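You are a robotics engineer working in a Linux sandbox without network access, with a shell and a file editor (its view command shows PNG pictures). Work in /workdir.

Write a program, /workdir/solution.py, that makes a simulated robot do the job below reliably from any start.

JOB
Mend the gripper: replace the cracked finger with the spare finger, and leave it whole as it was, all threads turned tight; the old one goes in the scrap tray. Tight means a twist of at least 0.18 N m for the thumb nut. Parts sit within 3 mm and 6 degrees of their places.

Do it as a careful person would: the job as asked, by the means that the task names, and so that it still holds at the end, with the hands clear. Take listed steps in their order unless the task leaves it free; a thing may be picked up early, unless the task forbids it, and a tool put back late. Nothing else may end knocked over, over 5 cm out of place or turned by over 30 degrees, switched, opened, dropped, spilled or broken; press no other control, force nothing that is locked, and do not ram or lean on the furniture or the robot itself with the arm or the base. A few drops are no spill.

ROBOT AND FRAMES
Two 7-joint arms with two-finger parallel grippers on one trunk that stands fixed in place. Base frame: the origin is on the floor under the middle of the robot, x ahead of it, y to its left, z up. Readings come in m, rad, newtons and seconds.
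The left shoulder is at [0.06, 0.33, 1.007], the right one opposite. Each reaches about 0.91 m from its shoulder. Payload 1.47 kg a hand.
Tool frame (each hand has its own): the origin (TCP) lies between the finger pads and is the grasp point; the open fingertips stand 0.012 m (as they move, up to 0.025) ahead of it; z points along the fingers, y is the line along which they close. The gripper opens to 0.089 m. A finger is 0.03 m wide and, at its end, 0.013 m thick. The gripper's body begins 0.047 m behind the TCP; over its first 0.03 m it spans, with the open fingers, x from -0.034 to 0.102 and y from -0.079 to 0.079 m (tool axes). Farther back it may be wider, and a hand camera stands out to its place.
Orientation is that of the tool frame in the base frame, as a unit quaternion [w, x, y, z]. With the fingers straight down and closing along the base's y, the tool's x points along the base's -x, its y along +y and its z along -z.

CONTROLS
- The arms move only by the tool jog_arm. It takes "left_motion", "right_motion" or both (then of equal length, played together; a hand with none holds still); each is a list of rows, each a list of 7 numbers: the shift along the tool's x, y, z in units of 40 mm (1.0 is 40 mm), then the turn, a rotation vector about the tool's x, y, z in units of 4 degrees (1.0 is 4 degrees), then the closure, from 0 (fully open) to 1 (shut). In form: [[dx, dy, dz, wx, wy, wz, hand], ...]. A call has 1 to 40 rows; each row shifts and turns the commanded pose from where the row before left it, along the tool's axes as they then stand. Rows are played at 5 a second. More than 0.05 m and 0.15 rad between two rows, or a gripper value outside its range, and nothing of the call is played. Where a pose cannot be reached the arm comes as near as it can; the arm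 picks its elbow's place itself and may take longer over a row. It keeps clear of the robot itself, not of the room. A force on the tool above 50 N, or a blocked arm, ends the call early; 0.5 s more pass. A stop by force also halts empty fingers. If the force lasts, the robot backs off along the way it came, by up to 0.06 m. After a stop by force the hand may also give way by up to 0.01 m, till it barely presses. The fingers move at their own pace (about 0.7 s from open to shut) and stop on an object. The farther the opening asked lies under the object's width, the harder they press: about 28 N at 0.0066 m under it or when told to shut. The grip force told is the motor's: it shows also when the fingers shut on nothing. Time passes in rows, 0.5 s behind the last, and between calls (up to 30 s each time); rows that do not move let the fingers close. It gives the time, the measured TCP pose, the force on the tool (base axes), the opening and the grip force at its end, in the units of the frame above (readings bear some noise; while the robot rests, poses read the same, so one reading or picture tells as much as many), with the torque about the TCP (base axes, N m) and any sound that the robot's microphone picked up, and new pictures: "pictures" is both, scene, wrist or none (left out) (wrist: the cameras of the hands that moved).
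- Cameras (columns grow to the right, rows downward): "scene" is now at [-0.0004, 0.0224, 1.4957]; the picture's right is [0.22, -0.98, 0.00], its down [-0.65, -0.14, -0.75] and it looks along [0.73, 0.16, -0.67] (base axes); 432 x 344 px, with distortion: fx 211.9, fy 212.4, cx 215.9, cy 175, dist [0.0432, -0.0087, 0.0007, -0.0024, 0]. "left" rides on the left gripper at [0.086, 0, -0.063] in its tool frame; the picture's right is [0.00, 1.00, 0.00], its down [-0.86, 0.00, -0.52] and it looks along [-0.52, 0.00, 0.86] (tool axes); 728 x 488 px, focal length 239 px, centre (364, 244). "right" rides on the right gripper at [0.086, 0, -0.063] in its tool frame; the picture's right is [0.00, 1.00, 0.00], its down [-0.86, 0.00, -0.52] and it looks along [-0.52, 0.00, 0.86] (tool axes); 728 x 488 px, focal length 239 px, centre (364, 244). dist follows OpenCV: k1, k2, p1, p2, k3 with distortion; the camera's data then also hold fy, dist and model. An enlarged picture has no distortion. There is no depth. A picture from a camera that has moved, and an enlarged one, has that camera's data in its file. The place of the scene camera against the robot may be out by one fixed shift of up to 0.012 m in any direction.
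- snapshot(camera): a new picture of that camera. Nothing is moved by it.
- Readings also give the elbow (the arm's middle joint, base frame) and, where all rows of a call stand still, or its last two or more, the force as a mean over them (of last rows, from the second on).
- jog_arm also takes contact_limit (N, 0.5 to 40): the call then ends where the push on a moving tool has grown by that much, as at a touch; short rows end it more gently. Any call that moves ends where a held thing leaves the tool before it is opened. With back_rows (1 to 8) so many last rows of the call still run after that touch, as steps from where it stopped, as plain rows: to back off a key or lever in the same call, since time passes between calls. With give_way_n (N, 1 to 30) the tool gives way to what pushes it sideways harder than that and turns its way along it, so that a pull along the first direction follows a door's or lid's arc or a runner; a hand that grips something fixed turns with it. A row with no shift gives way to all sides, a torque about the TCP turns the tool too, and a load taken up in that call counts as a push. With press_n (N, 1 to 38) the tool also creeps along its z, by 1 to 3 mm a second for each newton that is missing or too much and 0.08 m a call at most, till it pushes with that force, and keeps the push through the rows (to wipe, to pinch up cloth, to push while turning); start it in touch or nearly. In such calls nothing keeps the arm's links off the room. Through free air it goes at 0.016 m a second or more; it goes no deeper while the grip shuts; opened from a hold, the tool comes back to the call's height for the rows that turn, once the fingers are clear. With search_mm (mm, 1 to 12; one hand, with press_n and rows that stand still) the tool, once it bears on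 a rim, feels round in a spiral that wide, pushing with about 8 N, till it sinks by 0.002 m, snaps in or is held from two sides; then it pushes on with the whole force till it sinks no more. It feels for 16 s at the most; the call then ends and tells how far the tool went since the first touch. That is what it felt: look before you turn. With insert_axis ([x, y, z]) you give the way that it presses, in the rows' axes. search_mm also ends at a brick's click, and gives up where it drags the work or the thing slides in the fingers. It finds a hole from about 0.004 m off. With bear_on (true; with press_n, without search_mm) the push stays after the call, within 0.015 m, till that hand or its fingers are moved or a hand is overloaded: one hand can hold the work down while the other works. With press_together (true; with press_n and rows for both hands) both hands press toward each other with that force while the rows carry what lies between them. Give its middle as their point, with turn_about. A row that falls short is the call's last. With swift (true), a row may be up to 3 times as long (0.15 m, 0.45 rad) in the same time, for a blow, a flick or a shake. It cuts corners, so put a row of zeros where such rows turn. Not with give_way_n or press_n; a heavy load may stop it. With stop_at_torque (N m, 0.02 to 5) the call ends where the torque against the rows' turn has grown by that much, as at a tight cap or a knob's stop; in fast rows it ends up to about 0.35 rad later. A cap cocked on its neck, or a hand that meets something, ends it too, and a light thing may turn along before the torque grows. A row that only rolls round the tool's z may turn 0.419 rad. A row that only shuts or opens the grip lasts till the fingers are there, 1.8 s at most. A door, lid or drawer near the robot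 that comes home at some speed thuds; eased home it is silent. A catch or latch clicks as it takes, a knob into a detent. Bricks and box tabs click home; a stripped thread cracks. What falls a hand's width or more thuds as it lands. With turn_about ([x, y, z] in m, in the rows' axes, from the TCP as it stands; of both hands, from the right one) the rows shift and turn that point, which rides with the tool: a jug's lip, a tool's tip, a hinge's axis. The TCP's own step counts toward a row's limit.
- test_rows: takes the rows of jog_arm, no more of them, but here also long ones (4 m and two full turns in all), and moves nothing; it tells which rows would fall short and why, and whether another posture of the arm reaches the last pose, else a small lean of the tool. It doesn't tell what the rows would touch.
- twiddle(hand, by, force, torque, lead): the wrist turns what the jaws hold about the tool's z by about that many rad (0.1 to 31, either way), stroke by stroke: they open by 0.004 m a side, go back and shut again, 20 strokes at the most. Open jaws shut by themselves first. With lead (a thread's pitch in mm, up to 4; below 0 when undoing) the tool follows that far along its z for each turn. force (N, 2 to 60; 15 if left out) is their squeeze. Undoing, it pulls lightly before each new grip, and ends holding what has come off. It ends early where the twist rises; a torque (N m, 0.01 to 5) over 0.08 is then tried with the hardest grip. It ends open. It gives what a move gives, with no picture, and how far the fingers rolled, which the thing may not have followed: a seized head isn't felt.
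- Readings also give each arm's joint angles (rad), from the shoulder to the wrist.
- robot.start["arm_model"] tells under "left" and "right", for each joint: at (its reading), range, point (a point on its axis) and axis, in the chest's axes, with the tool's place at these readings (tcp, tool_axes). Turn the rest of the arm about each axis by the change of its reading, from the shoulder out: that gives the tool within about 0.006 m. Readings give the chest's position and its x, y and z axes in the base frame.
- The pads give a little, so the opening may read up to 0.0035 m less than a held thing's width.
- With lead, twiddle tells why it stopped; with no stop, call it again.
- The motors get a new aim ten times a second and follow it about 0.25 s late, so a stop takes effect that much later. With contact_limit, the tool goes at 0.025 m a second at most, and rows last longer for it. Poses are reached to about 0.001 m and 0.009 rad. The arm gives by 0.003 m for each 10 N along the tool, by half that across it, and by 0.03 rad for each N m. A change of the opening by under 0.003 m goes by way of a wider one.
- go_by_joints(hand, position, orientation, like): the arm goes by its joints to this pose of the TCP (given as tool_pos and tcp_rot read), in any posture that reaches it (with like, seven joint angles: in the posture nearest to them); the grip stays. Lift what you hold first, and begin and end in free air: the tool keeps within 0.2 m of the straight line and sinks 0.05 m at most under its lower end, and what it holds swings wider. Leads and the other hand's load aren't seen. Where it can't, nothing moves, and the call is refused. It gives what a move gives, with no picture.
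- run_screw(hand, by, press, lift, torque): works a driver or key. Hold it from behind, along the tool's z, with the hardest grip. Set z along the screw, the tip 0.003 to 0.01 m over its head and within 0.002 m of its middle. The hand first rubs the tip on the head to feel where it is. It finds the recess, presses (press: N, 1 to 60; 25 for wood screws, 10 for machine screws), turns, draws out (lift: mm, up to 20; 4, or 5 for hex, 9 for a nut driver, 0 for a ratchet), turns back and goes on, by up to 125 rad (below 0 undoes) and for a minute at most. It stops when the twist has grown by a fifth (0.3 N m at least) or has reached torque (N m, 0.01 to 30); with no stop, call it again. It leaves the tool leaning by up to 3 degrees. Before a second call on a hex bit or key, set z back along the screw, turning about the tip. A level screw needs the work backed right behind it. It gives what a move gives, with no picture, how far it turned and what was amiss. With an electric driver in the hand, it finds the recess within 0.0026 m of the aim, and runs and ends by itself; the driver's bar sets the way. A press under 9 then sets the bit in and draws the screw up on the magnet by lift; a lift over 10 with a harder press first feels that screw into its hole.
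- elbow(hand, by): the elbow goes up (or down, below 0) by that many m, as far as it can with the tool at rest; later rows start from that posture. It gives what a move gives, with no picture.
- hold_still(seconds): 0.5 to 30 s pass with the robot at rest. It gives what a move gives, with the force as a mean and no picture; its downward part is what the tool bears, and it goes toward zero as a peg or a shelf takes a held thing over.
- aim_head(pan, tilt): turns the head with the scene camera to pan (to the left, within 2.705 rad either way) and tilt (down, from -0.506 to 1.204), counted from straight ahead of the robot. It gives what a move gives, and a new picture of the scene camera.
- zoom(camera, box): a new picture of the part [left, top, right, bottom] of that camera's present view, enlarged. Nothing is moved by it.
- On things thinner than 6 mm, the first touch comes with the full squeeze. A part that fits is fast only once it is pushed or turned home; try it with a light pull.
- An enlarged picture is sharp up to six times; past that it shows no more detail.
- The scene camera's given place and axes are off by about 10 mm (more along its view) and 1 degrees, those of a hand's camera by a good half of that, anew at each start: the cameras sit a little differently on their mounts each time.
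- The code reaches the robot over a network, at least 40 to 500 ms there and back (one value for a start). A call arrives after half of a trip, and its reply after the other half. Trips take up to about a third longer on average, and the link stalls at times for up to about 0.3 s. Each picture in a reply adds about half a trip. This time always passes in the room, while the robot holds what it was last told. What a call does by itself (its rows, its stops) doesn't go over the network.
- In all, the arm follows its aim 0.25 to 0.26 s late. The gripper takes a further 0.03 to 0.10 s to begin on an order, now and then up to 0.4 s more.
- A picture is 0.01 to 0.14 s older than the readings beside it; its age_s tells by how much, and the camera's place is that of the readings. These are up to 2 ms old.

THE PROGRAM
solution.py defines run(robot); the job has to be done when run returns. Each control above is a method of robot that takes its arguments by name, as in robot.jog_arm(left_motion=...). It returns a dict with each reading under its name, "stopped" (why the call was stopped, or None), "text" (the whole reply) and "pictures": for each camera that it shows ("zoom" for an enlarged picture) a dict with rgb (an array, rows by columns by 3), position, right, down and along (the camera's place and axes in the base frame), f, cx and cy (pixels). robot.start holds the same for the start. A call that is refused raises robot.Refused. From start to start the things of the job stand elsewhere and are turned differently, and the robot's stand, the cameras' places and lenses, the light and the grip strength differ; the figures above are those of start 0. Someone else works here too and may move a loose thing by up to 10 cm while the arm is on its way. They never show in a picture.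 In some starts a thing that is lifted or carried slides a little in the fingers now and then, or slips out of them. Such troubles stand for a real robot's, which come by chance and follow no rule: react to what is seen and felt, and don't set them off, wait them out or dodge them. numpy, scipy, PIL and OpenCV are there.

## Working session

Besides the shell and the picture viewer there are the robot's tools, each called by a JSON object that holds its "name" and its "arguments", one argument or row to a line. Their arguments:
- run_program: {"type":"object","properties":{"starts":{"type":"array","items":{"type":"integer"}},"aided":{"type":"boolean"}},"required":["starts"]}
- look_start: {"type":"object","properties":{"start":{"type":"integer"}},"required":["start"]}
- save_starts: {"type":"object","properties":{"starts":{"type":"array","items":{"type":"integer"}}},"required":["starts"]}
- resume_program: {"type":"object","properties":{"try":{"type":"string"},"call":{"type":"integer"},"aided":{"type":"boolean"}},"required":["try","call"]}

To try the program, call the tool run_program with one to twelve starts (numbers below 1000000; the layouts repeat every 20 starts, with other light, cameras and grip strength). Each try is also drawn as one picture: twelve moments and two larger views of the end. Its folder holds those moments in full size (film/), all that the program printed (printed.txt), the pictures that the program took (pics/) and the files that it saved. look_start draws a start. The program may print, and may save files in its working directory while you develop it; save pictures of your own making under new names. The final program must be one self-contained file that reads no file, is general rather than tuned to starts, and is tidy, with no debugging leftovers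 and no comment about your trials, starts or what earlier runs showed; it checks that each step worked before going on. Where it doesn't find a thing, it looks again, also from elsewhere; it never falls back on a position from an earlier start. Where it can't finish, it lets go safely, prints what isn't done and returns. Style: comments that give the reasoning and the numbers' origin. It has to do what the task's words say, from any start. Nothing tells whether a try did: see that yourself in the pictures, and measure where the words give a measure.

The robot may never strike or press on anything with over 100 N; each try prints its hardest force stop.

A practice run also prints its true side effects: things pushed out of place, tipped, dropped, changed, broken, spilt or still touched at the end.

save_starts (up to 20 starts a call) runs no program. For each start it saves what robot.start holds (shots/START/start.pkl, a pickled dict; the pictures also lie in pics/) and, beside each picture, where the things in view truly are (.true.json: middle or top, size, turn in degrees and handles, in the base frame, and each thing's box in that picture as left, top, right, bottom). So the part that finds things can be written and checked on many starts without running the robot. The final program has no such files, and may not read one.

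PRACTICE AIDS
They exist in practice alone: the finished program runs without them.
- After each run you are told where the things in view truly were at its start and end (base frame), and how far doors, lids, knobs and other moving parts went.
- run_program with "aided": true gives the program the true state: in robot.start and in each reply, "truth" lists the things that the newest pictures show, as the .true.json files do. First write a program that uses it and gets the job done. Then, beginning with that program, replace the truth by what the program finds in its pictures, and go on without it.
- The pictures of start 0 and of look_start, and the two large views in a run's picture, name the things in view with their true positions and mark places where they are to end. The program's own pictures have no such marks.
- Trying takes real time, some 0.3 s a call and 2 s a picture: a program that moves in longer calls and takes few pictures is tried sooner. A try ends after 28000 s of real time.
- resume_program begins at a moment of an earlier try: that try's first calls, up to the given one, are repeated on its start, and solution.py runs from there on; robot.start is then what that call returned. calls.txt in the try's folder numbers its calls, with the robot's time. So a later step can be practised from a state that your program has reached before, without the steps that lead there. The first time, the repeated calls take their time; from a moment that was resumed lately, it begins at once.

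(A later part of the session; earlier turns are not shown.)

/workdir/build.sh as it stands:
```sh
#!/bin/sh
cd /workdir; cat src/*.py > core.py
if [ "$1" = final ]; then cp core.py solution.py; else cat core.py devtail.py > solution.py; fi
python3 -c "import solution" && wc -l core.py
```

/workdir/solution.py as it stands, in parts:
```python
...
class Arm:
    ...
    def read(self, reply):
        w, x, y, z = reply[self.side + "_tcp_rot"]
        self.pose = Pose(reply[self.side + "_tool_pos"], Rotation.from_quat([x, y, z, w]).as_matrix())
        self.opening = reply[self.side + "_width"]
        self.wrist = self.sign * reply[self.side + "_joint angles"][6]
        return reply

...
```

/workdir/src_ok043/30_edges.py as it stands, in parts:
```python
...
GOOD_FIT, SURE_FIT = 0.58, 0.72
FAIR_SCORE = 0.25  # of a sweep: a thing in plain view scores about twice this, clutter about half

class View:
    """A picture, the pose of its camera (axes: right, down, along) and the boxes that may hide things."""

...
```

```bash
cd /workdir && cat src/35_search.py src/40_arm.py src/50_terrain.py
```

```text
# Ranges of hue (degrees), saturation and brightness, set wide round the colours of the things.
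# The first two hardly change with the light.
COLOURS = {"red": ((-25, 8), (0.35, 1), (0, 2)),
           "orange": ((9, 32), (0.35, 1), (0, 2)),
           "brass": ((30, 64), (0.35, 1), (0, 2)),
           "blue": ((195, 245), (0.35, 1), (0, 2)),
           "beige": ((22, 64), (0.06, 0.35), (0.15, 2)),
           "grey": ((-30, 330), (0, 0.4), (0.15, 2)),
           "black": ((-30, 330), (0, 1), (0, 0.33))}


def has_colour(rgb, colour):
    hsv = cv2.cvtColor(rgb / np.float32(255), cv2.COLOR_RGB2HSV)
    hsv[..., 0] = (hsv[..., 0] + 30) % 360 - 30
    low, high = np.transpose(COLOURS[colour])
    return np.all((hsv >= low) & (hsv <= high), axis=-1)


def colour_fit(view, spots, pose):
    """The share of these spots that show their colour."""
    points = pose([point for _, point in spots])
    rgb, seen = view.sample(view.project(points)[None]), view.shows(points)
    hits = [has_colour(rgb, colour)[0, k] for k, (colour, _) in enumerate(spots)]
    return share_of((seen & hits).sum(), seen.sum(), len(spots))


def sweep(view, thing, attitudes, centre, reach, cell=0.0015):
    """Slides the thing, in each of these attitudes, over the level square that reaches this far round centre.

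    The picture is redrawn as seen from above, once for each height at which the thing has edges.
    A pose scores by the edges that run the outline's way, times the share of spots with the right
    colour. Yields the best poses, each 0.02 or more from the last ones, with their scores from 0 to 1.
    """
    rim = int(np.hypot(*attitudes[0](thing.outline[:, 0])[:, :2].T).max() / cell) + 2
    count = 2 * round(reach / cell) + 1
    ticks = (np.arange(count + 2 * rim) - rim - count // 2) * cell
    plane = np.stack(np.meshgrid(ticks, ticks, [0.0], indexing="ij"), axis=-1)[:, :, 0] + centre
    soft = cv2.GaussianBlur(view.rgb, (0, 0), max(0.5, 0.4 * cell * view.scale(centre)))
    eye = view.camera.p - centre

    @functools.lru_cache(maxsize=None)
    def layer(floor):
        points = plane + floor * 2 * cell * UP
        seen = cv2.resize(view.shows(points[::3, ::3]).astype(np.float32), plane.shape[:2])
        rgb = view.sample(view.project(points), soft)
        return rgb, cv2.Sobel(rgb, -1, 0, 1) / 8, cv2.Sobel(rgb, -1, 1, 0) / 8, seen

    @functools.lru_cache(maxsize=None)
    def edges(floor, eighth):
        _, slope_x, slope_y, seen = layer(floor)
        cos, sin = np.float32(np.cos(eighth * np.pi / 8)), np.float32(np.sin(eighth * np.pi / 8))
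        crosswise, lengthwise = (np.linalg.norm(slope, axis=-1)
                                 for slope in (cos * slope_y - sin * slope_x, cos * slope_x + sin * slope_y))
        return cv2.blur(edge_strength(np.maximum(crosswise - 2 * lengthwise, 0)[..., None]) * seen, (2, 2))

    @functools.lru_cache(maxsize=None)
    def colours(floor, colour):
        rgb, _, _, seen = layer(floor)
        return cv2.dilate(has_colour(rgb, colour).astype(np.float32), np.ones((3, 3))) * seen

    def share(maps, points, kinds):
        """For every place of the thing, the mean of these maps at its points."""
        hits, visible = np.zeros((2, count, count), np.float32)
        for (i, j, floor), kind in zip(np.round(points / (cell, cell, 2 * cell)).astype(int) + (rim, rim, 0), kinds):
            hits += maps(floor, kind)[i:i + count, j:j + count]
            visible += layer(floor)[3][i:i + count, j:j + count]
        return hits / np.sqrt(len(points) * np.maximum(visible, len(points) / 2) + 1e-6)  # what is hidden counts half

    best, which = np.zeros((count, count), np.float32), np.zeros((count, count), int)
    for index, attitude in enumerate(attitudes):
        scores = share(colours, attitude([point for _, point in thing.spots]), [colour for colour, _ in thing.spots])
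        if scores.max() < 0.3:
            continue
        outline = facing(thing.edges(attitude), eye)
        outline = outline[::max(1, len(outline) // 60)]
        x, y, _ = (outline[:, 1] - np.outer(outline[:, 1, 2], eye / eye[2])).T  # directions as they look from above
        eighths = np.round(np.arctan2(y, x) * 8 / np.pi).astype(int) % 8
        lengthwise = np.abs(np.cos(np.arctan2(y, x) - attitude.yaw)) > 0.8
        for group in (lengthwise, ~lengthwise):
            scores *= np.sqrt(share(edges, outline[group, 0], eighths[group]).clip(0))
        which[scores > best] = index
        best = np.maximum(best, scores)
    while True:
        i, j = np.unravel_index(best.argmax(), best.shape)
        yield attitudes[which[i, j]].shifted(plane[i + rim, j + rim]), float(best[i, j])
        cv2.circle(best, (int(j), int(i)), round(0.02 / cell), 0, -1)


# ---------------------------------------------------------------- an arm

ROW_SHIFT, ROW_TURN = 0.04, np.radians(4)  # the units of a row of jog_arm
TOUCH = 6.0          # a push that counts as a touch: well over the noise of the force reading
MAX_HEADING = 2.35   # see Arm.heading; the last joint ends at 3.05 and the elbow gives way before that
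FREE_SLANT = 0.5     # the hand can lean this far to any side,
MAX_SLANT = 1.05     # and this far with its fingers away from the shoulder; then its palm is near the bench


class Arm:
    """One arm with its gripper and its camera."""

    def __init__(self, robot, side):
        self.robot, self.side = robot, side
        self.sign = 1 if side == "left" else -1
        self.shoulder = np.array([0.06, self.sign * 0.33, 1.007])
        self.read(robot.start)
        self.wide = View(robot.start["pictures"][side])  # kept for the lens's data
        soft = cv2.blur(self.wide.rgb, (8, 8)) + 1  # most of the room is grey, so its tint is the camera's cast
        self.tint = np.median(soft / soft.mean(axis=2, keepdims=True), axis=(0, 1))
        self.mount = self.pose.inverse() @ self.wide.camera
        self.calibrated = False
        self.closure = 1 - min(1.0, self.opening / WIDEST)
        self.part = None  # what the hand holds,
        self.hold = None  # and that part's pose in the tool frame
        self.resting = False
        self.missed = []  # tool poses that did not work out

    def read(self, reply):
        w, x, y, z = reply[self.side + "_tcp_rot"]
        self.pose = Pose(reply[self.side + "_tool_pos"], Rotation.from_quat([x, y, z, w]).as_matrix())
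        self.opening = reply[self.side + "_width"]
        self.wrist = self.sign * reply[self.side + "_joint angles"][6]
        return reply

    def bearing(self, point):
        x, y, _ = point - self.shoulder
        return np.arctan2(y, x)

    def heading(self, pose):
        """Where the camera's side points, counted from straight away from the shoulder.

        With the tool pointing down this is nearly the angle of the last joint.
        """
        return wrap(pose.yaw - self.bearing(pose.p))

    def slack(self, pose):
        """How much farther the arm could stretch at this pose; below 0 it is out of reach.

        From the arm's model: the wrist lies 0.247 behind the TCP and 0.076 off the tool's axis,
        at most 0.649 from the shoulder; the elbow is then still bent by 0.5.
        """
        x, y, z = pose.inverse()(self.shoulder)
        return 0.649 - np.hypot(np.hypot(x, y) - 0.076, z + 0.247)

    def drawn_in(self, pose):
        """The pose, brought toward the shoulder if it is out of reach: an elbow that goes dead straight may lock."""
        return pose.shifted(max(0.0, -self.slack(pose)) * unit((self.shoulder - pose.p) * (1, 1, 0)))

    def strain(self, pose):
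        """A cost that keeps planned poses off the arm's limits and off what has failed; infinite beyond the limits.

        With a slack over 0.48 the arm is in its own way. Two misses near a pose make it dearer than
        a detour by way of the bench.
        """
        slack, heading = self.slack(pose), abs(self.heading(pose))
        outward = abs(wrap(np.arctan2(pose.R[1, 2], pose.R[0, 2]) - self.bearing(pose.p))) < 0.9
        if not 0.002 < slack < 0.48 or heading > MAX_HEADING or (pose.slant > FREE_SLANT + 0.01 and not outward):
            return np.inf
        misses = sum(distance < 0.05 and angle < 0.3 for distance, angle in map(pose.apart, self.missed))
        return 40 * max(0.0, 0.02 - slack) + 0.05 * heading ** 2 + 1.6 * misses

    def way_to(self, goal):
        """Poses along the straight line to goal, rolling the way that keeps the last joint in its range."""
        start = self.pose
        heading = self.wrist + wrap(self.heading(start) - self.wrist)
        roll = self.heading(goal) - heading + wrap(self.bearing(goal.p) - self.bearing(start.p))
        rest = turn_between(rot(roll * UP) @ start.R, goal.R)
        count = 1 + int(max(start.apart(goal)[0] / 0.02, abs(roll) / 0.12, np.linalg.norm(rest) / 0.08))
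        return [Pose(start.p + share * (goal.p - start.p), rot(share * roll * UP) @ start.R @ rot(share * rest))
                for share in np.linspace(0, 1, count + 1)]

    def move(self, *goals, step=0.025, **limits):
        """Goes through these poses, step far in each row. Tells whether nothing stopped it.

        A row may turn by 0.15 at most, and a call has 40 rows at most.
        """
        rows, now = [], self.pose
        for goal in map(self.drawn_in, goals):
            distance, angle = now.apart(goal)
            count = 1 + int(max(distance / step, angle / 0.14))
            shift, turn = (goal.p - now.p) / count, turn_between(now.R, goal.R) / count
            rows += [[*(now.R @ rot(k * turn)).T @ shift / ROW_SHIFT, *turn / ROW_TURN, self.closure] for k in range(count)]
            now = goal
        self.resting = False
        return all(self.play(rows[first:first + 40], **limits) for first in range(0, len(rows), 40))

    def play(self, rows, **limits):
        rows = np.array(rows, float).tolist()
        reply = self.read(self.robot.jog_arm(**{self.side + "_motion": rows}, pictures="none", **limits))
        if self.part and reply["stopped"]:
            self.read(self.robot.hold_still(seconds=0.5))  # empty fingers need a moment to shut
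        if self.part and self.opening < 0.007:  # less than any side of any part
            raise Slipped(self)
        return not reply["stopped"]

    def unwind(self, goal):
        """Takes the posture with the elbow straight up: over many moves the joints drift toward their ends."""
        x, y, z, w = Rotation.from_matrix(goal.R).as_quat().tolist()
        self.read(self.robot.go_by_joints(hand=self.side, position=goal.p.tolist(), orientation=[w, x, y, z],
                                          like=[-0.2, -0.5, 0.0, 2.3, 0.0, 1.4, 0.0]))

    def feel(self, *goals):
        """Goes slowly and ends at a touch. At 2 mm a row the late stop adds less than 10 N."""
        return self.move(*goals, step=0.002, contact_limit=TOUCH)

    def lower(self, goal):
        """Feels its way over the goal and down to it."""
        return self.feel(Pose([*goal.p[:2], self.pose.p[2]], goal.R), goal)

    def wiggle_down(self):
        """Feels round for the hole with the held part and pushes it home."""
        self.play([[0] * 6 + [self.closure]] * 3, press_n=12, search_mm=2, insert_axis=(-self.pose.R[2]).tolist())

    def is_over(self, goal, distance, angle):
        return np.linalg.norm((goal.p - self.pose.p)[:2]) < distance and self.pose.apart(goal)[1] < angle

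    def raised(self, by):
        return self.pose.shifted(by * UP)

    def set_fingers(self, opening):
        """Opens the fingers, or with 0 shuts them with their full force."""
        self.part = None
        self.closure = 1 - opening / WIDEST
        self.play([[0] * 6 + [self.closure]] * 2)

    def grip(self, part, hold, width):
        """Shuts the fingers. Tells whether they stopped on something as wide as the part; the pads give a little."""
        self.set_fingers(0)
        if abs(self.opening - width + 0.001) < 0.004:  # the reading may be 0.0035 under the width
            self.part, self.hold = part, hold
        return self.part is not None

    def twiddle(self, by, torque):
        """Turns what lies between the fingers along its thread; above 0 tightens. Returns why it stopped."""
        lead = float(np.copysign(1000 * PITCH, by))
        reply = self.read(self.robot.twiddle(hand=self.side, by=float(by), lead=lead, torque=torque))
        self.closure = 1 - min(1.0, self.opening / WIDEST)
        return reply["stopped"] or ""

    def look(self, points=None, blockers=()):
        """A picture from the hand's camera: all of it, or enlarged on these points."""
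        self.wide.camera = self.pose @ self.mount
        if points is None:
            picture = self.robot.snapshot(camera=self.side)["pictures"][self.side]
        else:
            picture = self.robot.zoom(camera=self.side, box=self.wide.frame(points))["pictures"]["zoom"]
        view = View(picture, self.wide.camera, [(self.pose, [PALM, *finger_boxes(self.opening)]), *blockers])
        view.rgb /= self.tint
        return view

    def calibrate(self):
        """The camera sits off its given place; the open fingers in its picture tell by how much.

        Its mount is good to about 0.006 and 0.01 rad; the first, coarse search covers five times that shift.
        """
        if self.calibrated:
            return
        if self.opening < WIDEST - 0.001:
            self.set_fingers(WIDEST)
        outline, given = pad_outline(), self.mount
        for shift, turn in ((0.03, 0), (0.005, 0.012)):
            view = self.look(self.pose(padded(outline[:, 0], shift)))
            view.blockers = []
            fingers, share = fit_outline(view, outline, self.pose, [shift] * 3 + [turn] * 3)
            self.mount = fingers.inverse() @ view.camera
        self.calibrated = share > SURE_FIT
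        if not self.calibrated:
            self.mount = given


def padded(points, by):
    """The points, each shifted this far both ways along each axis."""
    return (points[:, None] + by * np.vstack([np.eye(3), -np.eye(3)])).reshape(-1, 3)


# ---------------------------------------------------------------- what is in the way

class Terrain:
    """The heights of all that stands on the bench: a map in the fixture's frame, with cells of 1 mm.

    The bench and the loose parts are put 0.003 low: by so much a part's measured height may be out.
    """

    MIDDLE = np.array([400, 700])

    def __init__(self, frame, things):
        self.to_frame = frame.inverse()
        x, y = ((np.arange(2 * half) - half) / 1000 for half in self.MIDDLE)
        # The leaflet stands behind the fixture, 0.15 or more from the studs, and leans back.
        self.heights = np.outer(np.clip((x - 0.15) / 0.3, 0, 0.3), np.abs(y) < 0.25).astype(np.float32) - 0.003
        solids = [self.to_frame(thing.pose(list(itertools.product(*corners.T)))) - 0.003 * bool(thing.grips) * UP
                  for thing in things for corners in thing.boxes]
        for corners in sorted(solids, key=lambda corners: corners[:, 2].max()):
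            cv2.fillConvexPoly(self.heights, cv2.convexHull(self.cells(corners)[:, ::-1].copy()), corners[:, 2].max())
        self.widened = {}

    def cells(self, local):
        return np.clip(np.round(1000 * local[:, :2]) + self.MIDDLE, 0, 2 * self.MIDDLE - 1).astype(np.int32)

    def depths(self, points, margin):
        """How far each point must rise to be above all that lies within margin of it sideways."""
        if margin not in self.widened:
            size = 2 * round(1000 * margin) + 1
            self.widened[margin] = cv2.dilate(self.heights, np.ones((size, size)))
        local = self.to_frame(points)
        return self.widened[margin][tuple(self.cells(local).T)] - local[:, 2]

    def depth(self, points, margin):
        return float(self.depths(points, margin).max())

    def crowding(self, points, margins=(0.001, 0.004, 0.01)):
        """A cost for how close the points come to anything; infinite within the least margin, the arm's own error."""
        costs = [cost for margin, cost in zip(margins, (np.inf, 0.8, 0.25)) if self.depth(points, margin) > 0.0003]
        return max(costs, default=0.0)


def cheapest(options, extra_cost):
    """The best of these (cost, option) pairs and its cost, with the dearer extra_cost reckoned only as needed.

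    All costs are weighted to one scale: 0.25 is a blemish, 1 a real drawback (passing 0.003 from
    something, leaning by 0.3, gripping 0.01 too shallow), and infinity rules an option out.
    """
    best, best_cost = None, np.inf
    for cost, option in sorted(options, key=lambda pair: pair[0]):
        if cost >= best_cost:
            break
        cost += extra_cost(option)
        if cost < best_cost:
            best, best_cost = option, cost
    return best, best_cost
```

```bash
cd /workdir && cat src/60_bench.py
```

```text
# ---------------------------------------------------------------- looking round the bench

BENCH_HEIGHT = 0.74  # usual for a bench, and only a guess to search by: the fixture gives the true one


class Bench:
    """Knows where the things lie, looks for them, and moves the hands among them."""

    def __init__(self, robot):
        self.robot = robot
        self.arms = [Arm(robot, "left"), Arm(robot, "right")]
        self.whole = fixture(sides=(-1, 1))  # as it is to be,
        self.fixture = self.whole            # and, once the side is known, without the loose parts
        self.tray = tray()
        self.nut = thumb_nut()
        self.collar = collar()
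        self.old = finger("cracked finger", "beige")
        self.spare = finger("spare finger", "orange")
        self.side = None    # of the cracked finger: 1 is the fixture's left, -1 its right
        self.sightings = 1  # of the fixture, so far

    @property
    def stud(self):
        """The pose on the bench under the cracked finger's stud."""
        return self.fixture.pose @ Pose((0, self.side * STUD_Y, 0))

    def on_bench(self, point):
        return np.array([*point[:2], self.fixture.pose.p[2]])

    def things(self, but=None):
        for arm in self.arms:
            if arm.part:
                arm.part.pose = arm.pose @ arm.hold
        everything = (self.fixture, self.tray, self.nut, self.collar, self.old, self.spare)
        return [thing for thing in everything if thing.pose and thing is not but]

    def terrain(self, but=None):
        return Terrain(self.fixture.pose, self.things(but))

    def parking(self, but):
        """The terrain for a part that is put aside: it must not lie where the new finger will cover it."""
        return Terrain(self.fixture.pose, [self.whole, *self.things(but)])

    def blockers(self, but=None):
        return [(thing.pose, thing.boxes) for thing in self.things(but)]

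    def nearest_arm(self, point):
        return min(self.arms, key=lambda arm: np.linalg.norm(point - arm.shoulder))

    def seat(self, part):
        """The part's pose on the stud; for the nut, where it rests on the thread's first turn."""
        height = {self.nut: NUT_SEAT + THREAD, self.collar: COLLAR_SEAT}.get(part, FINGER_SEAT)
        return self.stud.shifted(height * UP)

    def on_stud(self, pose):
        return np.linalg.norm((pose.p - self.stud.p)[:2]) < 0.004 and pose.p[2] - self.stud.p[2] > 0.04

    # -- moving

    def rest(self, arm):
        """Takes a hand out of the way: high, and a little outside its shoulder."""
        if not arm.resting:
            goal = downward(arm.shoulder + (0.32, arm.sign * 0.06, 0.04), arm.sign * 0.2)
            if self.fixture.pose:
                self.fly(arm, goal)
            else:
                arm.move(*arm.way_to(goal)[1:])
            arm.unwind(goal)
            if arm.pose.apart(goal)[0] > 0.05:
                raise Trouble(f"the {arm.side} arm could not be taken out of the way")
            arm.resting = True

    def safe_heights(self, arm, way, opening=None):
        """For these poses, the heights that keep hand and load 0.009 over all that is known within 0.012.

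        That allows for the arm's lag and for a load that slides. Away from its start the hand also
        stays over the height of the tray: someone may have moved it. Room is left for this opening too.
        """
        terrain = self.terrain(but=arm.part)
        body = np.vstack([hand_body(round(width, 3)) for width in {arm.opening, opening or arm.opening}])
        if arm.part:
            body = np.vstack([body, arm.hold(arm.part.body)])
        heights = []
        for pose in way:
            unseen = self.tray.height * min(1.0, pose.apart(way[0])[0] / 0.15 + (arm.part is None))
            rise = max(terrain.depth(pose(body), 0.012), self.fixture.pose.p[2] + unseen - pose(body)[:, 2].min())
            heights.append(pose.p[2] + rise + 0.009)
        heights = ndimage.maximum_filter1d(heights, 3)
        return np.minimum(np.maximum.accumulate(heights), np.maximum.accumulate(heights[::-1])[::-1])  # no dips

    def clear(self, arm, opening=None):
        """Raises the hand out from among the things and, if asked, sets the fingers there."""
        for _ in range(2):  # the first go may be stopped for a load that it has lost
            rise = self.safe_heights(arm, [arm.pose], opening)[0] - arm.pose.p[2]
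            if rise < 0.004 or arm.move(arm.raised(rise)):
                break
        if opening:
            arm.set_fingers(opening)

    def fly(self, arm, goal):
        """Goes to goal, or as low over it as is safe. A load is kept low, so it has not far to fall.

        Tells whether the arm could reach that far.
        """
        way = arm.way_to(goal)
        way = [Pose([*pose.p[:2], height if arm.part else max(height, pose.p[2])], pose.R)
               for pose, height in zip(way, self.safe_heights(arm, way))]
        if not arm.move(*way, *[goal] * bool(goal.p[2] > way[-1].p[2])):
            arm.feel(arm.raised(0.02))
            raise Trouble(f"the {arm.side} arm was stopped on its way")
        return arm.is_over(goal, 0.012, 0.08)

    def go(self, arm, goal, opening=None):
        """Flies one hand to goal, with the other out of the way and, if asked, the fingers set."""
        for other in self.arms:
            if other is not arm:
                self.rest(other)
        if opening and abs(arm.opening - opening) > 0.003:
            self.clear(arm, opening)
        if not self.fly(arm, goal):
            arm.missed.append(goal)
            self.rest(arm)
            self.fly(arm, goal)

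    def overlook(self, arm, point):
        """Brings the hand's camera about 0.24 over a point of the bench, leaning out if that is beyond the arm.

        From there it sees about 0.25 to each side, at 1 mm a pixel.
        """
        bearing, terrain = arm.bearing(point), self.terrain(but=arm.part)
        poses = [(back + lean, downward(level(self.on_bench(point), bearing)((-back, 0, 0.17)), bearing, 0.1 + lean))
                 for back in np.arange(0, 0.4, 0.04) for lean in (back, 2 * back)]
        pose, _ = cheapest(poses, lambda pose: arm.strain(pose) + terrain.crowding(pose(hand_body(WIDEST)), (0.02,)))
        if pose:
            self.go(arm, pose)
            if not arm.part:
                arm.calibrate()

    # -- measuring

    def measure(self, arm, thing, guesses):
        """Fits the thing in enlarged pictures and returns its pose, or None if it is not there.

        Each guess is a pose, the frame in which that may be shifted and turned, and by how much.
        The likeliest come first; a later one must fit clearly better.
        """
        blockers = self.blockers(None if thing is self.fixture else thing)
        best, to_beat, pictured = None, GOOD_FIT, None
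        for pose, frame, doubt in guesses:
            if pictured is None or pose.apart(pictured)[0] > 0.01:
                view, pictured = arm.look(padded(pose(thing.outline[:, 0]), max(doubt[:3]) + 0.004), blockers), pose
            fitted, share = fit_outline(view, carried(thing.edges(pose), frame.inverse()), frame, doubt)
            pose = fitted @ frame.inverse() @ pose
            if share > to_beat and (thing is self.fixture or self.plausible(view, thing, pose)):
                best, to_beat = pose, share + 0.07
                if share > SURE_FIT:
                    break
        return best

    def plausible(self, view, part, pose):
        """Whether a fitted part is above the bench, shows its colour, and is not its twin on the sound side.

        The collar must show its face: edge on, it is two grey lines, which much else would fit.
        The black pads prove nothing, as all the fingers have them.
        """
        if part is self.collar and abs(unit(pose.p - view.camera.p) @ pose.R[:, 2]) < 0.15:
            return False
        spots = [(colour, point) for colour, point in part.spots if colour != "black"]
        twin = self.seat(part).nudged((0, -2 * self.side * STUD_Y, 0, 0, 0, 0))
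        across_twin = not part.round and abs(np.sin(pose.yaw - twin.yaw)) > 0.3
        return (pose(part.body)[:, 2].min() > self.stud.p[2] - 0.005 and colour_fit(view, spots, pose) >= 0.5
                and (across_twin or np.linalg.norm(pose(part.middle) - twin(part.middle)) > 0.025))

    def guesses_near(self, part, pose):
        """The ways in which a part may lie within a few mm of this pose.

        One camera sees depth poorly, so the doubt is kept small wherever the stud or the bench fixes the part.
        """
        swivel = 0.3 * abs(np.sin(pose.tilt)) if part.round else 0.09
        if self.on_stud(pose):  # there it can only sit higher, tip and swivel
            pose = level(pose.p, pose.yaw)
            yield pose, pose, (0.002, 0.002, 0.006, 0.06, 0.15, swivel)
            yield pose, pose, (0.002, 0.002, 0.012, 0.06, 0.25, 8 * swivel)
            return
        middle = pose(part.middle)
        frame, rise = level(middle, pose.yaw), self.terrain(but=part).depth(middle[None], 0)
        floor = middle + rise * UP if self.stud.p[2] - middle[2] < rise < 0.006 else self.on_bench(middle)
        lying = part.lying(part.settled(pose.R), floor)
        head = level(lying(part.grips[0][0]))
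        for turn in (0, np.pi) if part.round and swivel > 0.1 else (0,):  # on its side the nut looks much alike either way
            turned = head @ level(np.zeros(3), turn) @ head.inverse() @ lying
            yield turned, frame, (0.007, 0.007, 0.0009, 0.008, 0.008, swivel)
        yield pose, frame, (0.008, 0.008, 0.012, 0.3, 0.25, swivel)  # it leans on something

    def guesses_round(self, arm, part, middle, reach):
        """Guesses for a loose part: its last place, then any attitude on the bench.

        One that fell from higher than the tray may also lie on the fixture or, if it is long, lean on something.
        """
        searches = [(self.on_bench(middle), reach, 0)]
        if part.pose:
            yield from self.guesses_near(part, part.pose)
            if part.pose.p[2] - self.stud.p[2] > self.tray.height:
                searches.append((self.fixture.pose((0, 0, COLLAR_SEAT - 0.004)), 0.09, 0))
                pitches = () if part.round else (0.4, -0.4, 0.8, -0.8)
                searches += [(self.on_bench(part.pose(part.middle)), 0.1, pitch) for pitch in pitches]
        view = arm.look(blockers=self.blockers(part))
        for (centre, reach, pitch), tilt in itertools.product(searches, part.rests):
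            for guess, score in itertools.islice(sweep(view, part, part.attitudes(tilt, pitch), centre, reach), 3):
                if score > FAIR_SCORE:
                    yield from self.guesses_near(part, guess)

    def inspect(self, arm):
        """Measures how the held part sits. Between the pads it can slide in x and z and pivot about y."""
        pivot = arm.pose @ Pose((0, 0, tip_reach(arm.opening) - 0.005))
        pose = self.measure(arm, arm.part, [(arm.pose @ arm.hold, pivot, (far, 0.0006, far, 0.01, 50 * far, 0.01))
                                            for far in (0.005, 0.012)])
        if pose:
            arm.hold = arm.pose.inverse() @ pose
        return pose is not None

    def align(self, arm):
        """Corrects the hand's place by the fixture in its picture: the reading is only good to a mm."""
        seen = self.measure(arm, self.fixture, [(self.fixture.pose, self.fixture.pose, [0.003] * 3 + [0.008] * 3)])
        if seen:
            top = self.stud((0, 0, STUD_TOP))
            error = seen(self.fixture.pose.inverse()(top)) - top
            self.sightings += 1  # the fixture's place is the mean of all sightings
            self.fixture.pose = self.fixture.pose.shifted(error / self.sightings)
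            arm.pose = arm.pose.shifted(error / self.sightings - error)

    # -- finding

    def find_fixture(self):
        """Finds the fixture from the head, then measures it with the nearer hand."""
        picture = self.robot.start["pictures"]["scene"]
        for pan in (None, 0.0, 0.7, -0.7):
            if pan is not None:
                for arm in self.arms:
                    self.rest(arm)
                picture = self.robot.aim_head(pan=pan, tilt=0.8)["pictures"]["scene"]
            if self.spot_fixture(View(picture)) and self.measure_fixture():
                return
        raise Trouble("the gripper to be mended was not found")

    def spot_fixture(self, view):
        """The head's picture gives the fixture to about 0.04; its fingers face the robot."""
        bearing = np.arctan2(view.camera.R[1, 2], view.camera.R[0, 2])
        middle = level((0, 0, BENCH_HEIGHT), bearing)((0.65, 0, 0))  # 0.5 round this spans the arms' reach
        attitudes = [level(np.zeros(3), bearing + turn) for turn in np.radians(np.arange(-75, 76, 3))]
        rough, _ = next(sweep(view, self.fixture, attitudes, middle, 0.5, 0.003))
        box = view.frame(padded(rough(self.fixture.outline[:, 0]), 0.12))
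        near = View(self.robot.zoom(camera="scene", box=box)["pictures"]["zoom"])
        pose, score = next(sweep(near, self.fixture, attitudes, rough.p, 0.08, 0.002))
        self.fixture.pose = pose if score > FAIR_SCORE else None
        return score > FAIR_SCORE

    def measure_fixture(self):
        """Measures the fixture from close by and sees which finger is the cracked one. Tells whether it was there."""
        rough = self.fixture.pose
        arm = self.nearest_arm(rough.p)
        self.overlook(arm, rough((-0.02, 0, 0)))
        view = arm.look()
        attitudes = [level(np.zeros(3), rough.yaw + turn) for turn in np.radians(np.arange(-12, 13, 2))]
        guess, _ = next(sweep(view, self.fixture, attitudes, rough.p, 0.07))
        self.fixture.pose = guess
        pose = self.measure(arm, self.fixture, [(guess, guess, (0.005, 0.005, 0.008, 0.008, 0.008, 0.04))])
        self.whole.pose = pose and level(pose((0, 0, STUD_TOP)) - STUD_TOP * UP, pose.yaw)
        if pose is None:
            return False

        # The sound finger is orange like the spare; the cracked one has faded to beige.
        spots = [(colour, point) for colour, point in self.spare.spots if colour == "orange" and point[0] < -0.02]
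        orange = {side: colour_fit(view, spots, pose @ Pose((0, side * STUD_Y, FINGER_SEAT))) for side in (-1, 1)}
        sound = max(orange, key=orange.get)
        if orange[sound] - orange[-sound] < 0.4:
            raise Trouble("it cannot be seen which finger is the cracked one")
        self.fixture, self.side = fixture(sides=(sound,)), -sound
        self.fixture.pose = self.whole.pose
        self.old.pose, self.collar.pose = self.seat(self.old), self.seat(self.collar)
        self.nut.pose = self.stud.shifted(NUT_SEAT * UP)
        return True

    def spot(self, arm, thing, middle, reach):
        """Looks for a loose thing this far round a point, from where the hand is. Tells whether it was seen."""
        if thing is self.tray:
            pose = self.spot_tray(arm.look(blockers=self.blockers(thing)), middle, reach)
        else:
            pose = self.measure(arm, thing, self.guesses_round(arm, thing, middle, reach))
        thing.pose = pose or thing.pose
        return pose is not None

    def spot_tray(self, view, middle, reach):
        """For the tray the sweep's 2 or 3 mm will do. Half hidden, it is given the benefit of its last place."""
        attitudes = [level(np.zeros(3), yaw) for yaw in np.radians(np.arange(0, 180, 3))]
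        pose, score = next(sweep(view, self.tray, attitudes, self.on_bench(middle), reach))
        if self.tray.pose:
            _, unmoved = next(sweep(view, self.tray, [Pose(np.zeros(3), self.tray.pose.R)], self.tray.pose.p, 0.003))
            if unmoved > 0.75 * score:
                pose = self.tray.pose
        return pose if score > FAIR_SCORE else None

    def review(self, arm):
        """Looks again at the loose things near the hand: one may have been moved, by 0.1 at most, into its way."""
        for thing in self.things(but=self.fixture):
            if thing is not arm.part and not self.on_stud(thing.pose) and np.linalg.norm(thing.pose.p - arm.pose.p) < 0.2:
                self.spot(arm, thing, thing.pose.p, 0.12)

    def spot_from_above(self, thing, place):
        """Looks for a loose thing from over this place, with the nearer hand unless the other holds something."""
        arm = next((arm for arm in self.arms if arm.part), self.nearest_arm(place))
        self.overlook(arm, place)
        return self.spot(arm, thing, place, 0.25)

    def find(self, thing, arm):
        """Looks for a loose thing from where the hand is, from over its last place, then all over the bench.

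        Tells whether the first look was enough.
        """
        if self.spot(arm, thing, arm.pose.p, 0.25):
            return True
        places = [thing.pose.p] if thing.pose else []
        places += [self.fixture.pose((x, y, 0)) for x in (-0.02, -0.16, 0.12) for y in (0, -0.2, 0.2, -0.4, 0.4, -0.6, 0.6)]
        if any(self.spot_from_above(thing, place) for place in places):
            return False
        raise Trouble(f"the {thing.name} was not found")
```

```bash
cd /workdir && cat src/70_job.py
```

```text
# ---------------------------------------------------------------- the job

# Where a part may be taken. ASIDE is met anywhere below the fixture, BENCH only upright and in the open.
ASIDE, BENCH, TRAY, STUD = "aside", "on the bench", "in the scrap tray", "on the stud"
DETOUR = 3.0  # the cost of setting a part down on the way, to grip it anew or with the other hand
TIGHT = 0.28  # N m: half as much again as the 0.18 asked for
LOOSEN = 0.5  # N m: well over what a tight thumb nut holds
BOUT = 15     # rad: after so much turning, under half the thread, the nut is measured and the hand centred anew


def held_as(part, tool):
    """The part's pose in the tool frame, once the pads have squared it up."""
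    hold = tool.inverse() @ part.pose
    closing = hold.R[1]  # in the part's axes; a ring's spin cannot be seen, so it is counted from the hand
    hold = hold.nudged((0, 0, 0, 0, 0, part.round * np.arctan2(closing[0], -closing[1])))
    face = hold.R[:, np.abs(hold.R[1]).argmax()]
    pinch = Pose((0, 0, tip_reach(0.02) - 0.005))
    return pinch @ Pose(np.zeros(3), rot(swing(face, (0, np.sign(face[1]), 0)))) @ pinch.inverse() @ hold


def righted(part, hold):
    """How a part held like this is best set down: a cost, and its pose over a point of the bench.

    If the hand cannot lean far enough to bring it upright, it is let go as near to that as may be.
    It then tips onto its next face, and the next grip takes it further.
    """
    turn, options = swing(-UP, hold.R[:, 2]), []
    most = FREE_SLANT if unit(turn)[1] > 0.7 else MAX_SLANT  # it cannot lean far to its camera's side
    for slant in np.minimum(np.linalg.norm(turn), np.linspace(most, FREE_SLANT, 4)):
        pose = part.lying(rot(swing(hold.R.T @ rot(slant * unit(turn)) @ -UP, UP)))
        drop = max(0.0, 0.001 - (pose @ hold.inverse())(hand_body(0.03))[:, 2].min())
        options.append((6 * pose.tilt + 120 * drop, pose.shifted(drop * UP)))
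    return min(options, key=lambda option: option[0])


class Job(Bench):
    """The steps of the repair."""

    # -- planning

    def pinches(self, arm, part):
        """Where the part may be pinched: (cost, a level frame there with y along the closing line, the width)."""
        axis = part.pose.R[:, 2 if part.round else 0]
        flat = abs(part.pose.R[2, 2]) > 0.8
        if part.round and flat:
            yaws = arm.bearing(part.pose.p) + np.arange(-2, 2.1, 0.4)
        else:
            yaws = np.arctan2(axis[1], axis[0]) + np.array([0, np.pi])
        for (rank, (point, width)), yaw in itertools.product(enumerate(part.grips), yaws):
            yield 0.6 * rank, level(part.pose(point), yaw), width if part.round or flat else part.height

    def grasps(self, arm, part):
        """Ways to grip the part: (cost, (arm, tool pose, the part's width))."""
        body = part.pose(part.body)
        for cost, pinch, width in self.pinches(arm, part):
            underside = body[np.linalg.norm(body - pinch.p, axis=1) < 0.02, 2].min()
            for lean, aside in itertools.product((0, 0.2, -0.2, 0.4, -0.4), (0, 0.005, -0.005, 0.01, -0.01)):
                # The fingertips pass the pinch point by 0.01 or till their corner is 0.002 over the part's
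                # underside; by less if something low lies beside it.
                tips = pinch @ downward(np.zeros(3), 0, lean) @ Pose((aside, 0, 0))
                deepest = min(0.01, (tips.p[2] - 0.015 * abs(np.sin(lean)) - underside - 0.002) / np.cos(lean))
                for depth in np.arange(deepest, 0.005 * abs(np.sin(part.pose.tilt)) - 0.002, -0.003):
                    tool = tips @ Pose((0, 0, depth - tip_reach(width)))
                    total = cost + 3 * abs(lean) + 40 * abs(aside) + 100 * max(deepest - depth, 0.004 - depth)
                    total += arm.strain(tool.shifted(0.025 * UP)) + 0.3 * min(1.0, sum(arm.pose.apart(tool)))
                    if part.round and self.on_stud(part.pose):
                        total += abs(wrap(tool.yaw - self.stud.yaw))
                    yield total, (arm, tool, width)

    def places(self, part, hold, goal):
        """Poses in which the part may be set down, with their costs; in the tray, on its floor and near its middle."""
        if goal == STUD:
            # Held far from its hole, a finger would pivot between the pads instead of sliding on.
            if abs(hold.inverse()((0, 0, 0.02))[0]) < 0.045:
                for turn in (0, 0.4, -0.4, np.pi) if part.round else (0,):
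                    yield min(abs(turn), 0.5), self.seat(part).nudged((0, 0, 0, 0, 0, turn))
        elif goal == TRAY:
            turns = np.add.outer((0, np.pi), (0, 0.25, -0.25, 0.5, -0.5)).ravel()
            for x, y, turn in itertools.product((0, 0.012, -0.012), (0, 0.012, -0.012, 0.024, -0.024), turns):
                middle = self.tray.pose.nudged((x, y, 0.004, 0, 0, turn))
                yield 10 * np.hypot(x, y) + 0.3 * abs(np.sin(turn)), middle @ part.lying(np.eye(3))
        else:
            # Near by, back from the bench's edge, on the stud's side, and handy for the arm that takes the part on.
            taker = self.nearest_arm(self.tray.pose.p if part is self.old else self.stud.p)
            _, attitude = righted(part, hold)
            turns = np.arange(-2, 2.1, 0.4) if part.round else np.arange(-np.pi, np.pi, np.pi / 8)
            for x, y in itertools.product(np.arange(-0.1, 0.061, 0.02), np.arange(-0.3, 0.301, 0.02)):
                point = self.fixture.pose((x, y, 0))
                way = np.linalg.norm((point - part.pose(part.middle))[:2])
                cost = 3 * way + 4 * max(0.0, -0.05 - x) + (y * self.side < 0)
                for turn in turns:
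                    yaw = taker.bearing(point) + turn
                    onward = taker.strain(downward(point + 0.06 * UP, yaw - turn * part.round))
                    yield cost + onward, level(point, yaw) @ attitude

    def plan_place(self, arm, part, hold, goal, terrain):
        """The best tool pose for setting the part down, and its cost; None if there is none."""
        hand = hand_body(round(part.grips[0][1] + 0.014, 3))  # as it opens to let go
        if goal == STUD:  # there the fingertips are meant to come close
            hand = hand[hand[:, 2] < 0.015]
        to_tool = hold.inverse()

        def extra_cost(place):
            tool = place @ to_tool
            cost = arm.strain(tool.shifted(0.025 * UP))
            if goal in (STUD, TRAY):
                cost += tool.slant if tool.slant < FREE_SLANT else np.inf
            if goal != STUD and cost < np.inf:
                cost += terrain.crowding(place(part.body), (0.004, 0.008, 0.014) if goal == TRAY else (0.02, 0.03, 0.045))
            return cost + terrain.crowding(tool(hand)) if cost < np.inf else cost

        place, cost = cheapest(self.places(part, hold, goal), extra_cost)
        return place and place @ to_tool, cost

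    def plan_grasp(self, part, goal):
        """The grip that best serves to take the part to its goal: arm, tool pose, width and opening; or None."""
        terrain = self.terrain(but=part)

        def room(tool, width):
            """The fingers' opening, wide if there is room for that, and what it costs."""
            options = [(0.0, width + 0.016), (0.5, width + 0.007)]  # at the least, 0.0035 of play on each side
            return cheapest(options, lambda opening: terrain.crowding(tool(hand_body(round(opening, 3)))))

        def extra_cost(grasp):
            arm, tool, width = grasp
            cost, hold = room(tool, width)[1], held_as(part, tool)
            if cost < np.inf and part.pose.tilt > FREE_SLANT:
                cost += righted(part, hold)[0]
            elif cost < np.inf and goal in (STUD, TRAY):
                cost += min(DETOUR, self.plan_place(arm, part, hold, goal, terrain)[1])
            return cost

        arms = [self.nearest_arm(self.stud.p)] if part.round and self.on_stud(part.pose) else self.arms
        grasp, _ = cheapest([option for arm in arms for option in self.grasps(arm, part)], extra_cost)
        return grasp and (*grasp, room(*grasp[1:])[0])

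    def drags(self, part, terrain):
        """Ways to drag the part under the shut fingertips: (cost, (arm, tool pose, shift)).

        The hand may lean back from the fixture, so that its palm passes the sound finger's nut.
        """
        body = part.pose(part.body)
        shifts = [(sum(np.mean(terrain.depths(body + far * shift, margin) > 0.005) * weight
                       for far, margin, weight in ((0.3, 0, 10), (1, 0, 10), (1, 0.02, 2), (1, 0.04, 2))), shift)
                  for shift in 0.03 * spokes(8) @ self.stud.R.T]
        offsets = [(x, 0) for x in np.linspace(-0.018, 0.018, 9)] + [(0, 0.008), (0, -0.008)]  # all leave 0.008 of overlap
        for point in part.pose(lattice(np.sort([point for point, _ in part.grips], axis=0)[[0, -1]], 0.009)):
            point[2] = body[np.linalg.norm(body - point, axis=1) < 0.015, 2].max()
            for arm, lean, turn, (x, y) in itertools.product(self.arms, (0, 0.2), range(4), offsets):
                tips = Pose(point, self.stud.R @ rot((0, -lean, 0))) @ downward(np.zeros(3), turn * np.pi / 2)
                tool = tips @ Pose((x, y, -tip_reach(0)))
                strain = arm.strain(tool) + 40 * np.hypot(x, y) + 3 * lean
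                yield from ((cost + strain, (arm, tool, shift)) for cost, shift in shifts)

    # -- picking and placing

    def pick(self, part, goal):
        """Grips the part and lifts it clear. Returns the arm that holds it, or None."""
        grasp = self.plan_grasp(part, goal)
        if grasp is None and self.spot_from_above(part, part.pose.p):
            grasp = self.plan_grasp(part, goal)
        if grasp is None:
            self.drag_out(part)
            return None
        arm, tool, width, opening = grasp
        last, grip = part.pose, level(part.pose.p, part.pose.yaw).inverse() @ tool
        if not arm.calibrated:
            self.overlook(arm, tool.p)
        self.go(arm, tool.shifted(0.015 * UP), opening)
        if self.on_stud(part.pose):
            self.align(arm)
        if not self.find(part, arm) and part.pose.apart(last)[0] < 0.005:  # it is only hidden from the gripping side
            self.go(arm, tool.shifted(0.015 * UP), opening)
        tool = level(part.pose.p, part.pose.yaw) @ grip
        if not arm.is_over(tool, 0.005, 0.12) or abs(part.pose.tilt - last.tilt) > 0.15:  # it has been moved: plan anew
            return None

        start = arm.pose
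        if not arm.lower(tool):
            if arm.pose.p[2] - tool.p[2] > 0.004:  # it came down on something
                arm.missed.append(tool)
                arm.move(arm.raised(start.p[2] - arm.pose.p[2]))
                return None
            arm.move(arm.raised(0.0015))
            tool = arm.pose
        if arm.grip(part, held_as(part, tool), width):
            if self.lift(arm):
                return arm
            arm.feel(tool)
        arm.missed.append(tool)
        arm.set_fingers(opening)
        self.clear(arm)
        return None

    def drag_out(self, part):
        """Draws a part that has fallen too close to something toward the open, with a light press."""
        terrain = self.terrain(but=part)
        drag, _ = cheapest(self.drags(part, terrain), lambda drag: terrain.crowding(
            np.vstack([drag[1](hand_body(0)) + far * drag[2] for far in (0, 0.5, 1)])))
        if drag is None:
            raise Trouble(f"the {part.name} lies where no hand can get at it")
        arm, tool, shift = drag
        self.go(arm, tool.shifted(0.015 * UP), 0.002)
        self.align(arm)
        arm.lower(tool.shifted(-0.005 * UP))
        pressed = arm.raised(-0.002)  # 7 N, by the arm's give; as much again follows a part that slides off the plate
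        arm.move(pressed, pressed.shifted(shift - 0.002 * UP), step=0.002, contact_limit=2 * TOUCH)
        part.pose = part.pose.shifted(arm.pose.p - pressed.p)
        self.withdraw(arm, part)
        self.review(arm)

    def lift(self, arm):
        """Draws the held part off its stud, or out from under the fixture's fingers. Tells whether it came."""
        part, terrain = arm.part, self.terrain(but=arm.part)
        body = part.pose(part.body)
        if self.on_stud(part.pose):  # over a shorter way the arm's own give would hide a nut that is still caught
            above = arm.raised(max(0.011, self.stud.p[2] + STUD_TOP + 0.004 - body[:, 2].min()))
            return arm.feel(above) and above.p[2] - arm.pose.p[2] < 0.006
        if terrain.depth(body, 0.004) > 0.035:
            both = np.vstack([body, arm.pose(hand_body(round(arm.opening, 3)))]) + 0.003 * UP
            shifts = [(far, self.stud.R @ way * far) for far in (0.01, 0.02, 0.03, 0.045, 0.07) for way in spokes(8)]
            shift, _ = cheapest(shifts, lambda shift: terrain.crowding(both + shift, (0.006,)))
            if shift is not None:
                arm.feel(arm.raised(0.003), arm.raised(0.003).shifted(shift))
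        return arm.feel(arm.raised(0.008))

    def place(self, arm, goal):
        """Sets the held part down, lets go of it, and looks how it lies."""
        part = arm.part
        if not (self.deliver(arm, goal) or goal in (STUD, TRAY) and self.deliver(arm, BENCH)):
            arm.missed.append(arm.pose)  # this grip serves for no place: the part goes straight down
            arm.feel(arm.raised(self.stud.p[2] - (arm.pose @ arm.hold)(part.body)[:, 2].min()))
        part.pose = arm.pose @ arm.hold
        arm.set_fingers(arm.opening + 0.014)
        self.clear(arm)
        if self.on_stud(part.pose):
            self.align(arm)
        self.find(part, arm)
        if goal == TRAY:
            self.spot(arm, self.tray, self.tray.pose.p, 0.12)

    def deliver(self, arm, goal):
        """Carries the held part to its goal and lowers it there. Tells whether this grip allowed that."""
        part = arm.part
        for attempt in range(14):
            seen, exact = self.inspect(arm), goal in (STUD, TRAY)
            tool, cost = self.plan_place(arm, part, arm.hold, goal, (self.terrain if exact else self.parking)(but=part))
            if tool is None or (exact and cost >= DETOUR) or (goal == STUD and not seen):
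                break
            # Every move lands anew within about 1 mm, and the chamfers take up about as much.
            if attempt and arm.is_over(tool, *((0.0025, 0.03) if goal == STUD else (0.01, 0.15))):
                if self.set_down(arm, tool, goal):
                    return True
                if goal != STUD:
                    arm.missed.append(tool)
                self.lift(arm)
                continue
            self.go(arm, tool)
            if goal == STUD:
                self.align(arm)
            elif goal == TRAY and attempt < 3:
                self.find(self.tray, arm)
            else:
                self.review(arm)
        return False

    def set_down(self, arm, tool, goal):
        """Lowers the held part to this tool pose. Tells whether it got there."""
        height = (tool @ arm.hold).p[2]

        def gap():
            if goal == STUD:
                self.align(arm)
                self.inspect(arm)
            return (arm.pose @ arm.hold).p[2] - height

        arm.lower(tool.shifted(-0.002 * (goal == STUD) * UP))
        left = gap()
        if goal == STUD and arm.part is self.nut:
            return self.threaded(arm.pose @ arm.hold)
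        if goal == STUD and arm.part is self.spare and 0.004 < left < 0.012:  # on the dowel, which leaves less play
            arm.wiggle_down()
            left = gap()
        return left < 0.004

    def lies(self, part, goal):
        """Whether the part, as last seen, is at its goal."""
        body = part.pose(part.body)
        if goal == ASIDE:
            return body[:, 2].min() - self.stud.p[2] < 0.02
        if goal == BENCH:
            return part.pose.tilt < 0.1 and self.parking(but=part).crowding(body, (0.01,)) == 0
        if goal == TRAY:
            return np.all(np.abs(self.tray.pose.inverse()(body)) < (0.074, 0.054, 0.028))  # inside and under its rim
        if part is self.nut:
            return self.threaded(part.pose)
        # Until it is clamped, a finger tips forward by 5 degrees and its hole stands 0.003 high.
        # It is square to within 3 degrees once the dowel is in it.
        offset = self.seat(part).inverse() @ part.pose
        return (self.on_stud(part.pose) and offset.p[2] < 0.0045 and offset.tilt < 0.14
                and (part.round or abs(offset.yaw) < 0.06))

    def bring(self, part, goal):
        """Takes the part to its goal, fetching it anew as often as it is moved or slips."""
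        for _ in range(16):
            if self.lies(part, goal):
                return
            try:
                arm = self.unscrew() if part is self.nut and self.threaded(part.pose) else self.pick(part, goal)
                if arm:
                    self.place(arm, goal)
            except Slipped as slip:
                print(f"Searching, as {slip}.")
                self.recover(part, slip.arm)
        raise Trouble(f"the {part.name} could not be put {goal}")

    def recover(self, part, arm):
        """Looks for a part that has slipped out, first under the place where it was last held."""
        part.pose = arm.pose @ arm.hold
        if self.on_stud(part.pose):
            part.pose = self.seat(part)
        self.withdraw(arm, part)

    def withdraw(self, arm, part):
        """Takes the shut, empty hand up and looks for the part."""
        arm.set_fingers(0.005)  # till they have opened, every move would be stopped for a lost load
        self.clear(arm, 0.06)
        self.find(part, arm)

    # -- the thread

    def threaded(self, pose):
        """Whether the thread holds a nut at this pose, centred and upright.

        The stud reaches only 0.002 into it, so a nut that rests on its chamfer, 0.002 aside, would topple.
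        """
        offset = self.seat(self.nut).inverse() @ pose
        return np.hypot(*offset.p[:2]) < 0.0012 and -2 * THREAD < offset.p[2] < 0.003 and offset.tilt < 0.06

    def nut_rise(self, arm):
        """Brings the hand over the nut and measures how far that stands over its tight place.

        If it is not on the thread, it is looked for and None is returned.
        """
        self.go(arm, downward(self.nut.pose((0, 0, 0.045)), self.stud.yaw), 0.042)
        guess = self.stud.shifted((NUT_SEAT + THREAD / 2) * UP)
        for _ in range(3):
            self.align(arm)
            pose = self.measure(arm, self.nut, [(guess, guess, (0.0004, 0.0004, 0.007, 0.02, 0.02, 0))])
            if pose:
                rise = pose((0, 0, self.nut.height))[2] - self.nut.height - self.stud.p[2] - NUT_SEAT
                self.nut.pose = self.stud.shifted((NUT_SEAT + rise) * UP)
                return rise
            arm.move(arm.raised(0.01))
        self.find(self.nut, arm)
        return None

    def straddle_nut(self, arm):
        """Lowers the fingers over the nut's whole height, so that it cannot work out of them."""
        tool = downward(self.nut.pose((0, 0, tip_reach(0.026))), self.stud.yaw)
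        arm.lower(tool)
        return held_as(self.nut, tool)

    def unscrew(self):
        """Undoes the nut, measuring its height every few turns. Returns the arm that holds it free, or None."""
        arm = self.nearest_arm(self.stud.p)
        for _ in range(10):
            rise = self.nut_rise(arm)
            if rise is None:
                return None
            left, hold = THREAD - rise, self.straddle_nut(arm)
            if left > 0.0005:
                arm.twiddle(-min(BOUT, 2 * np.pi * left / PITCH), LOOSEN)
                if arm.opening > 0.03:  # else it has come off and is still held
                    continue
            # The thread's last turn only lets go of a nut that is drawn up while it is turned.
            if arm.grip(self.nut, hold, 0.026):
                for turn in (-0.7, -0.7, -0.7, 0):
                    if self.lift(arm):
                        return arm
                    arm.move(arm.pose.nudged((0, 0, -0.0008, 0, 0, turn)))
            arm.set_fingers(0.042)
        raise Trouble("the thumb nut does not come undone")

    def tighten(self):
        """Runs the nut down until it stands at its tight height and has twice in a row borne the twist."""
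        arm, borne = self.nearest_arm(self.stud.p), 0
        for _ in range(12):
            self.bring(self.nut, STUD)
            rise = self.nut_rise(arm)
            if rise is None:
                continue
            if borne >= 2 and rise < 0.0006:
                return
            self.straddle_nut(arm)
            stopped = arm.twiddle(min(BOUT, 2 * np.pi * (max(0.0, rise) / PITCH + 1)), TIGHT)  # a turn to spare
            borne = borne + 1 if "rose to the torque" in stopped else 0
        raise Trouble("the thumb nut could not be turned tight")

    # -- all of it

    def survey(self):
        for arm in self.arms:
            arm.calibrate()
        self.find_fixture()
        for thing in (self.tray, self.spare):
            self.find(thing, next(arm for arm in self.arms if not arm.resting))

    def fit_spare(self):
        """Nut and collar, if they fell under the old finger, are fetched out before the new one covers them."""
        self.bring(self.nut, BENCH)
        self.bring(self.collar, BENCH)
        self.bring(self.spare, STUD)

    def steps(self):
        return [("find the gripper, the scrap tray and the spare finger", self.survey),
                ("take the thumb nut off", lambda: self.bring(self.nut, ASIDE)),
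                ("take the collar off", lambda: self.bring(self.collar, ASIDE)),
                ("put the cracked finger in the scrap tray", lambda: self.bring(self.old, TRAY)),
                ("fit the spare finger", self.fit_spare),
                ("put the collar on", lambda: self.bring(self.collar, STUD)),
                ("put the thumb nut on", lambda: self.bring(self.nut, STUD)),
                ("turn the thumb nut tight", self.tighten)]

    def stand_back(self):
        """Sets down what a hand still holds and takes both hands clear."""
        for arm in self.arms:
            for step in ([lambda: self.place(arm, BENCH)] if arm.part else []) + [lambda: self.rest(arm)]:
                try:
                    step()
                except (Trouble, Slipped, self.robot.Refused) as why:
                    print(f"The {arm.side} hand could not stand back as planned: {why}")


def run(robot):
    job = Job(robot)
    steps = job.steps()
    for _ in range(2):  # after a setback the hands stand back and the step is begun once more
        try:
            while steps:
                steps[0][1]()
                steps.pop(0)
        except (Trouble, robot.Refused) as why:
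            print(f"Stopped, as {why}.")
        job.stand_back()
    print(f"Not done: {'; '.join(name for name, _ in steps)}." if steps else "The gripper is mended.")
```

```bash
cd /workdir && python3 - <<'E'
p='src/30_edges.py'
s=open(p).read()
s=s.replace("clutter about half\n\nclass View:","clutter about half\n\n\nclass View:")
open(p,'w').write(s)
E
./build.sh final && tail -20 solution.py && (python3 -m pyflakes solution.py 2>&1 | head) ; grep -n -i -E "trial|start [0-9]|earlier run|debug|TODO|open\(|pickle|truth" solution.py
python3 - <<'E'
import ast,re
s=open('/workdir/solution.py').read()
t=ast.parse(s)
names=set()
for n in ast.walk(t):
    if isinstance(n,(ast.FunctionDef,ast.ClassDef)): names.add(n.name)
for n in t.body:
    if isinstance(n,ast.Assign):
        for x in ast.walk(n.targets[0]):
            if isinstance(x,ast.Name): names.add(x.id)
for k in sorted(names):
    c=len(re.findall(r'\b'+k+r'\b',s))
    if c<2: print('unused?',k)
print(max(len(l) for l in s.splitlines()))
E
```

```text
1637 core.py
        for arm in self.arms:
            for step in ([lambda: self.place(arm, BENCH)] if arm.part else []) + [lambda: self.rest(arm)]:
                try:
                    step()
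                except (Trouble, Slipped, self.robot.Refused) as why:
                    print(f"The {arm.side} hand could not stand back as planned: {why}")


def run(robot):
    job = Job(robot)
    steps = job.steps()
    for _ in range(2):  # after a setback the hands stand back and the step is begun once more
        try:
            while steps:
                steps[0][1]()
                steps.pop(0)
        except (Trouble, robot.Refused) as why:
            print(f"Stopped, as {why}.")
        job.stand_back()
    print(f"Not done: {'; '.join(name for name, _ in steps)}." if steps else "The gripper is mended.")
python3.13: No module named pyflakes
unused? __call__
unused? __matmul__
125
```

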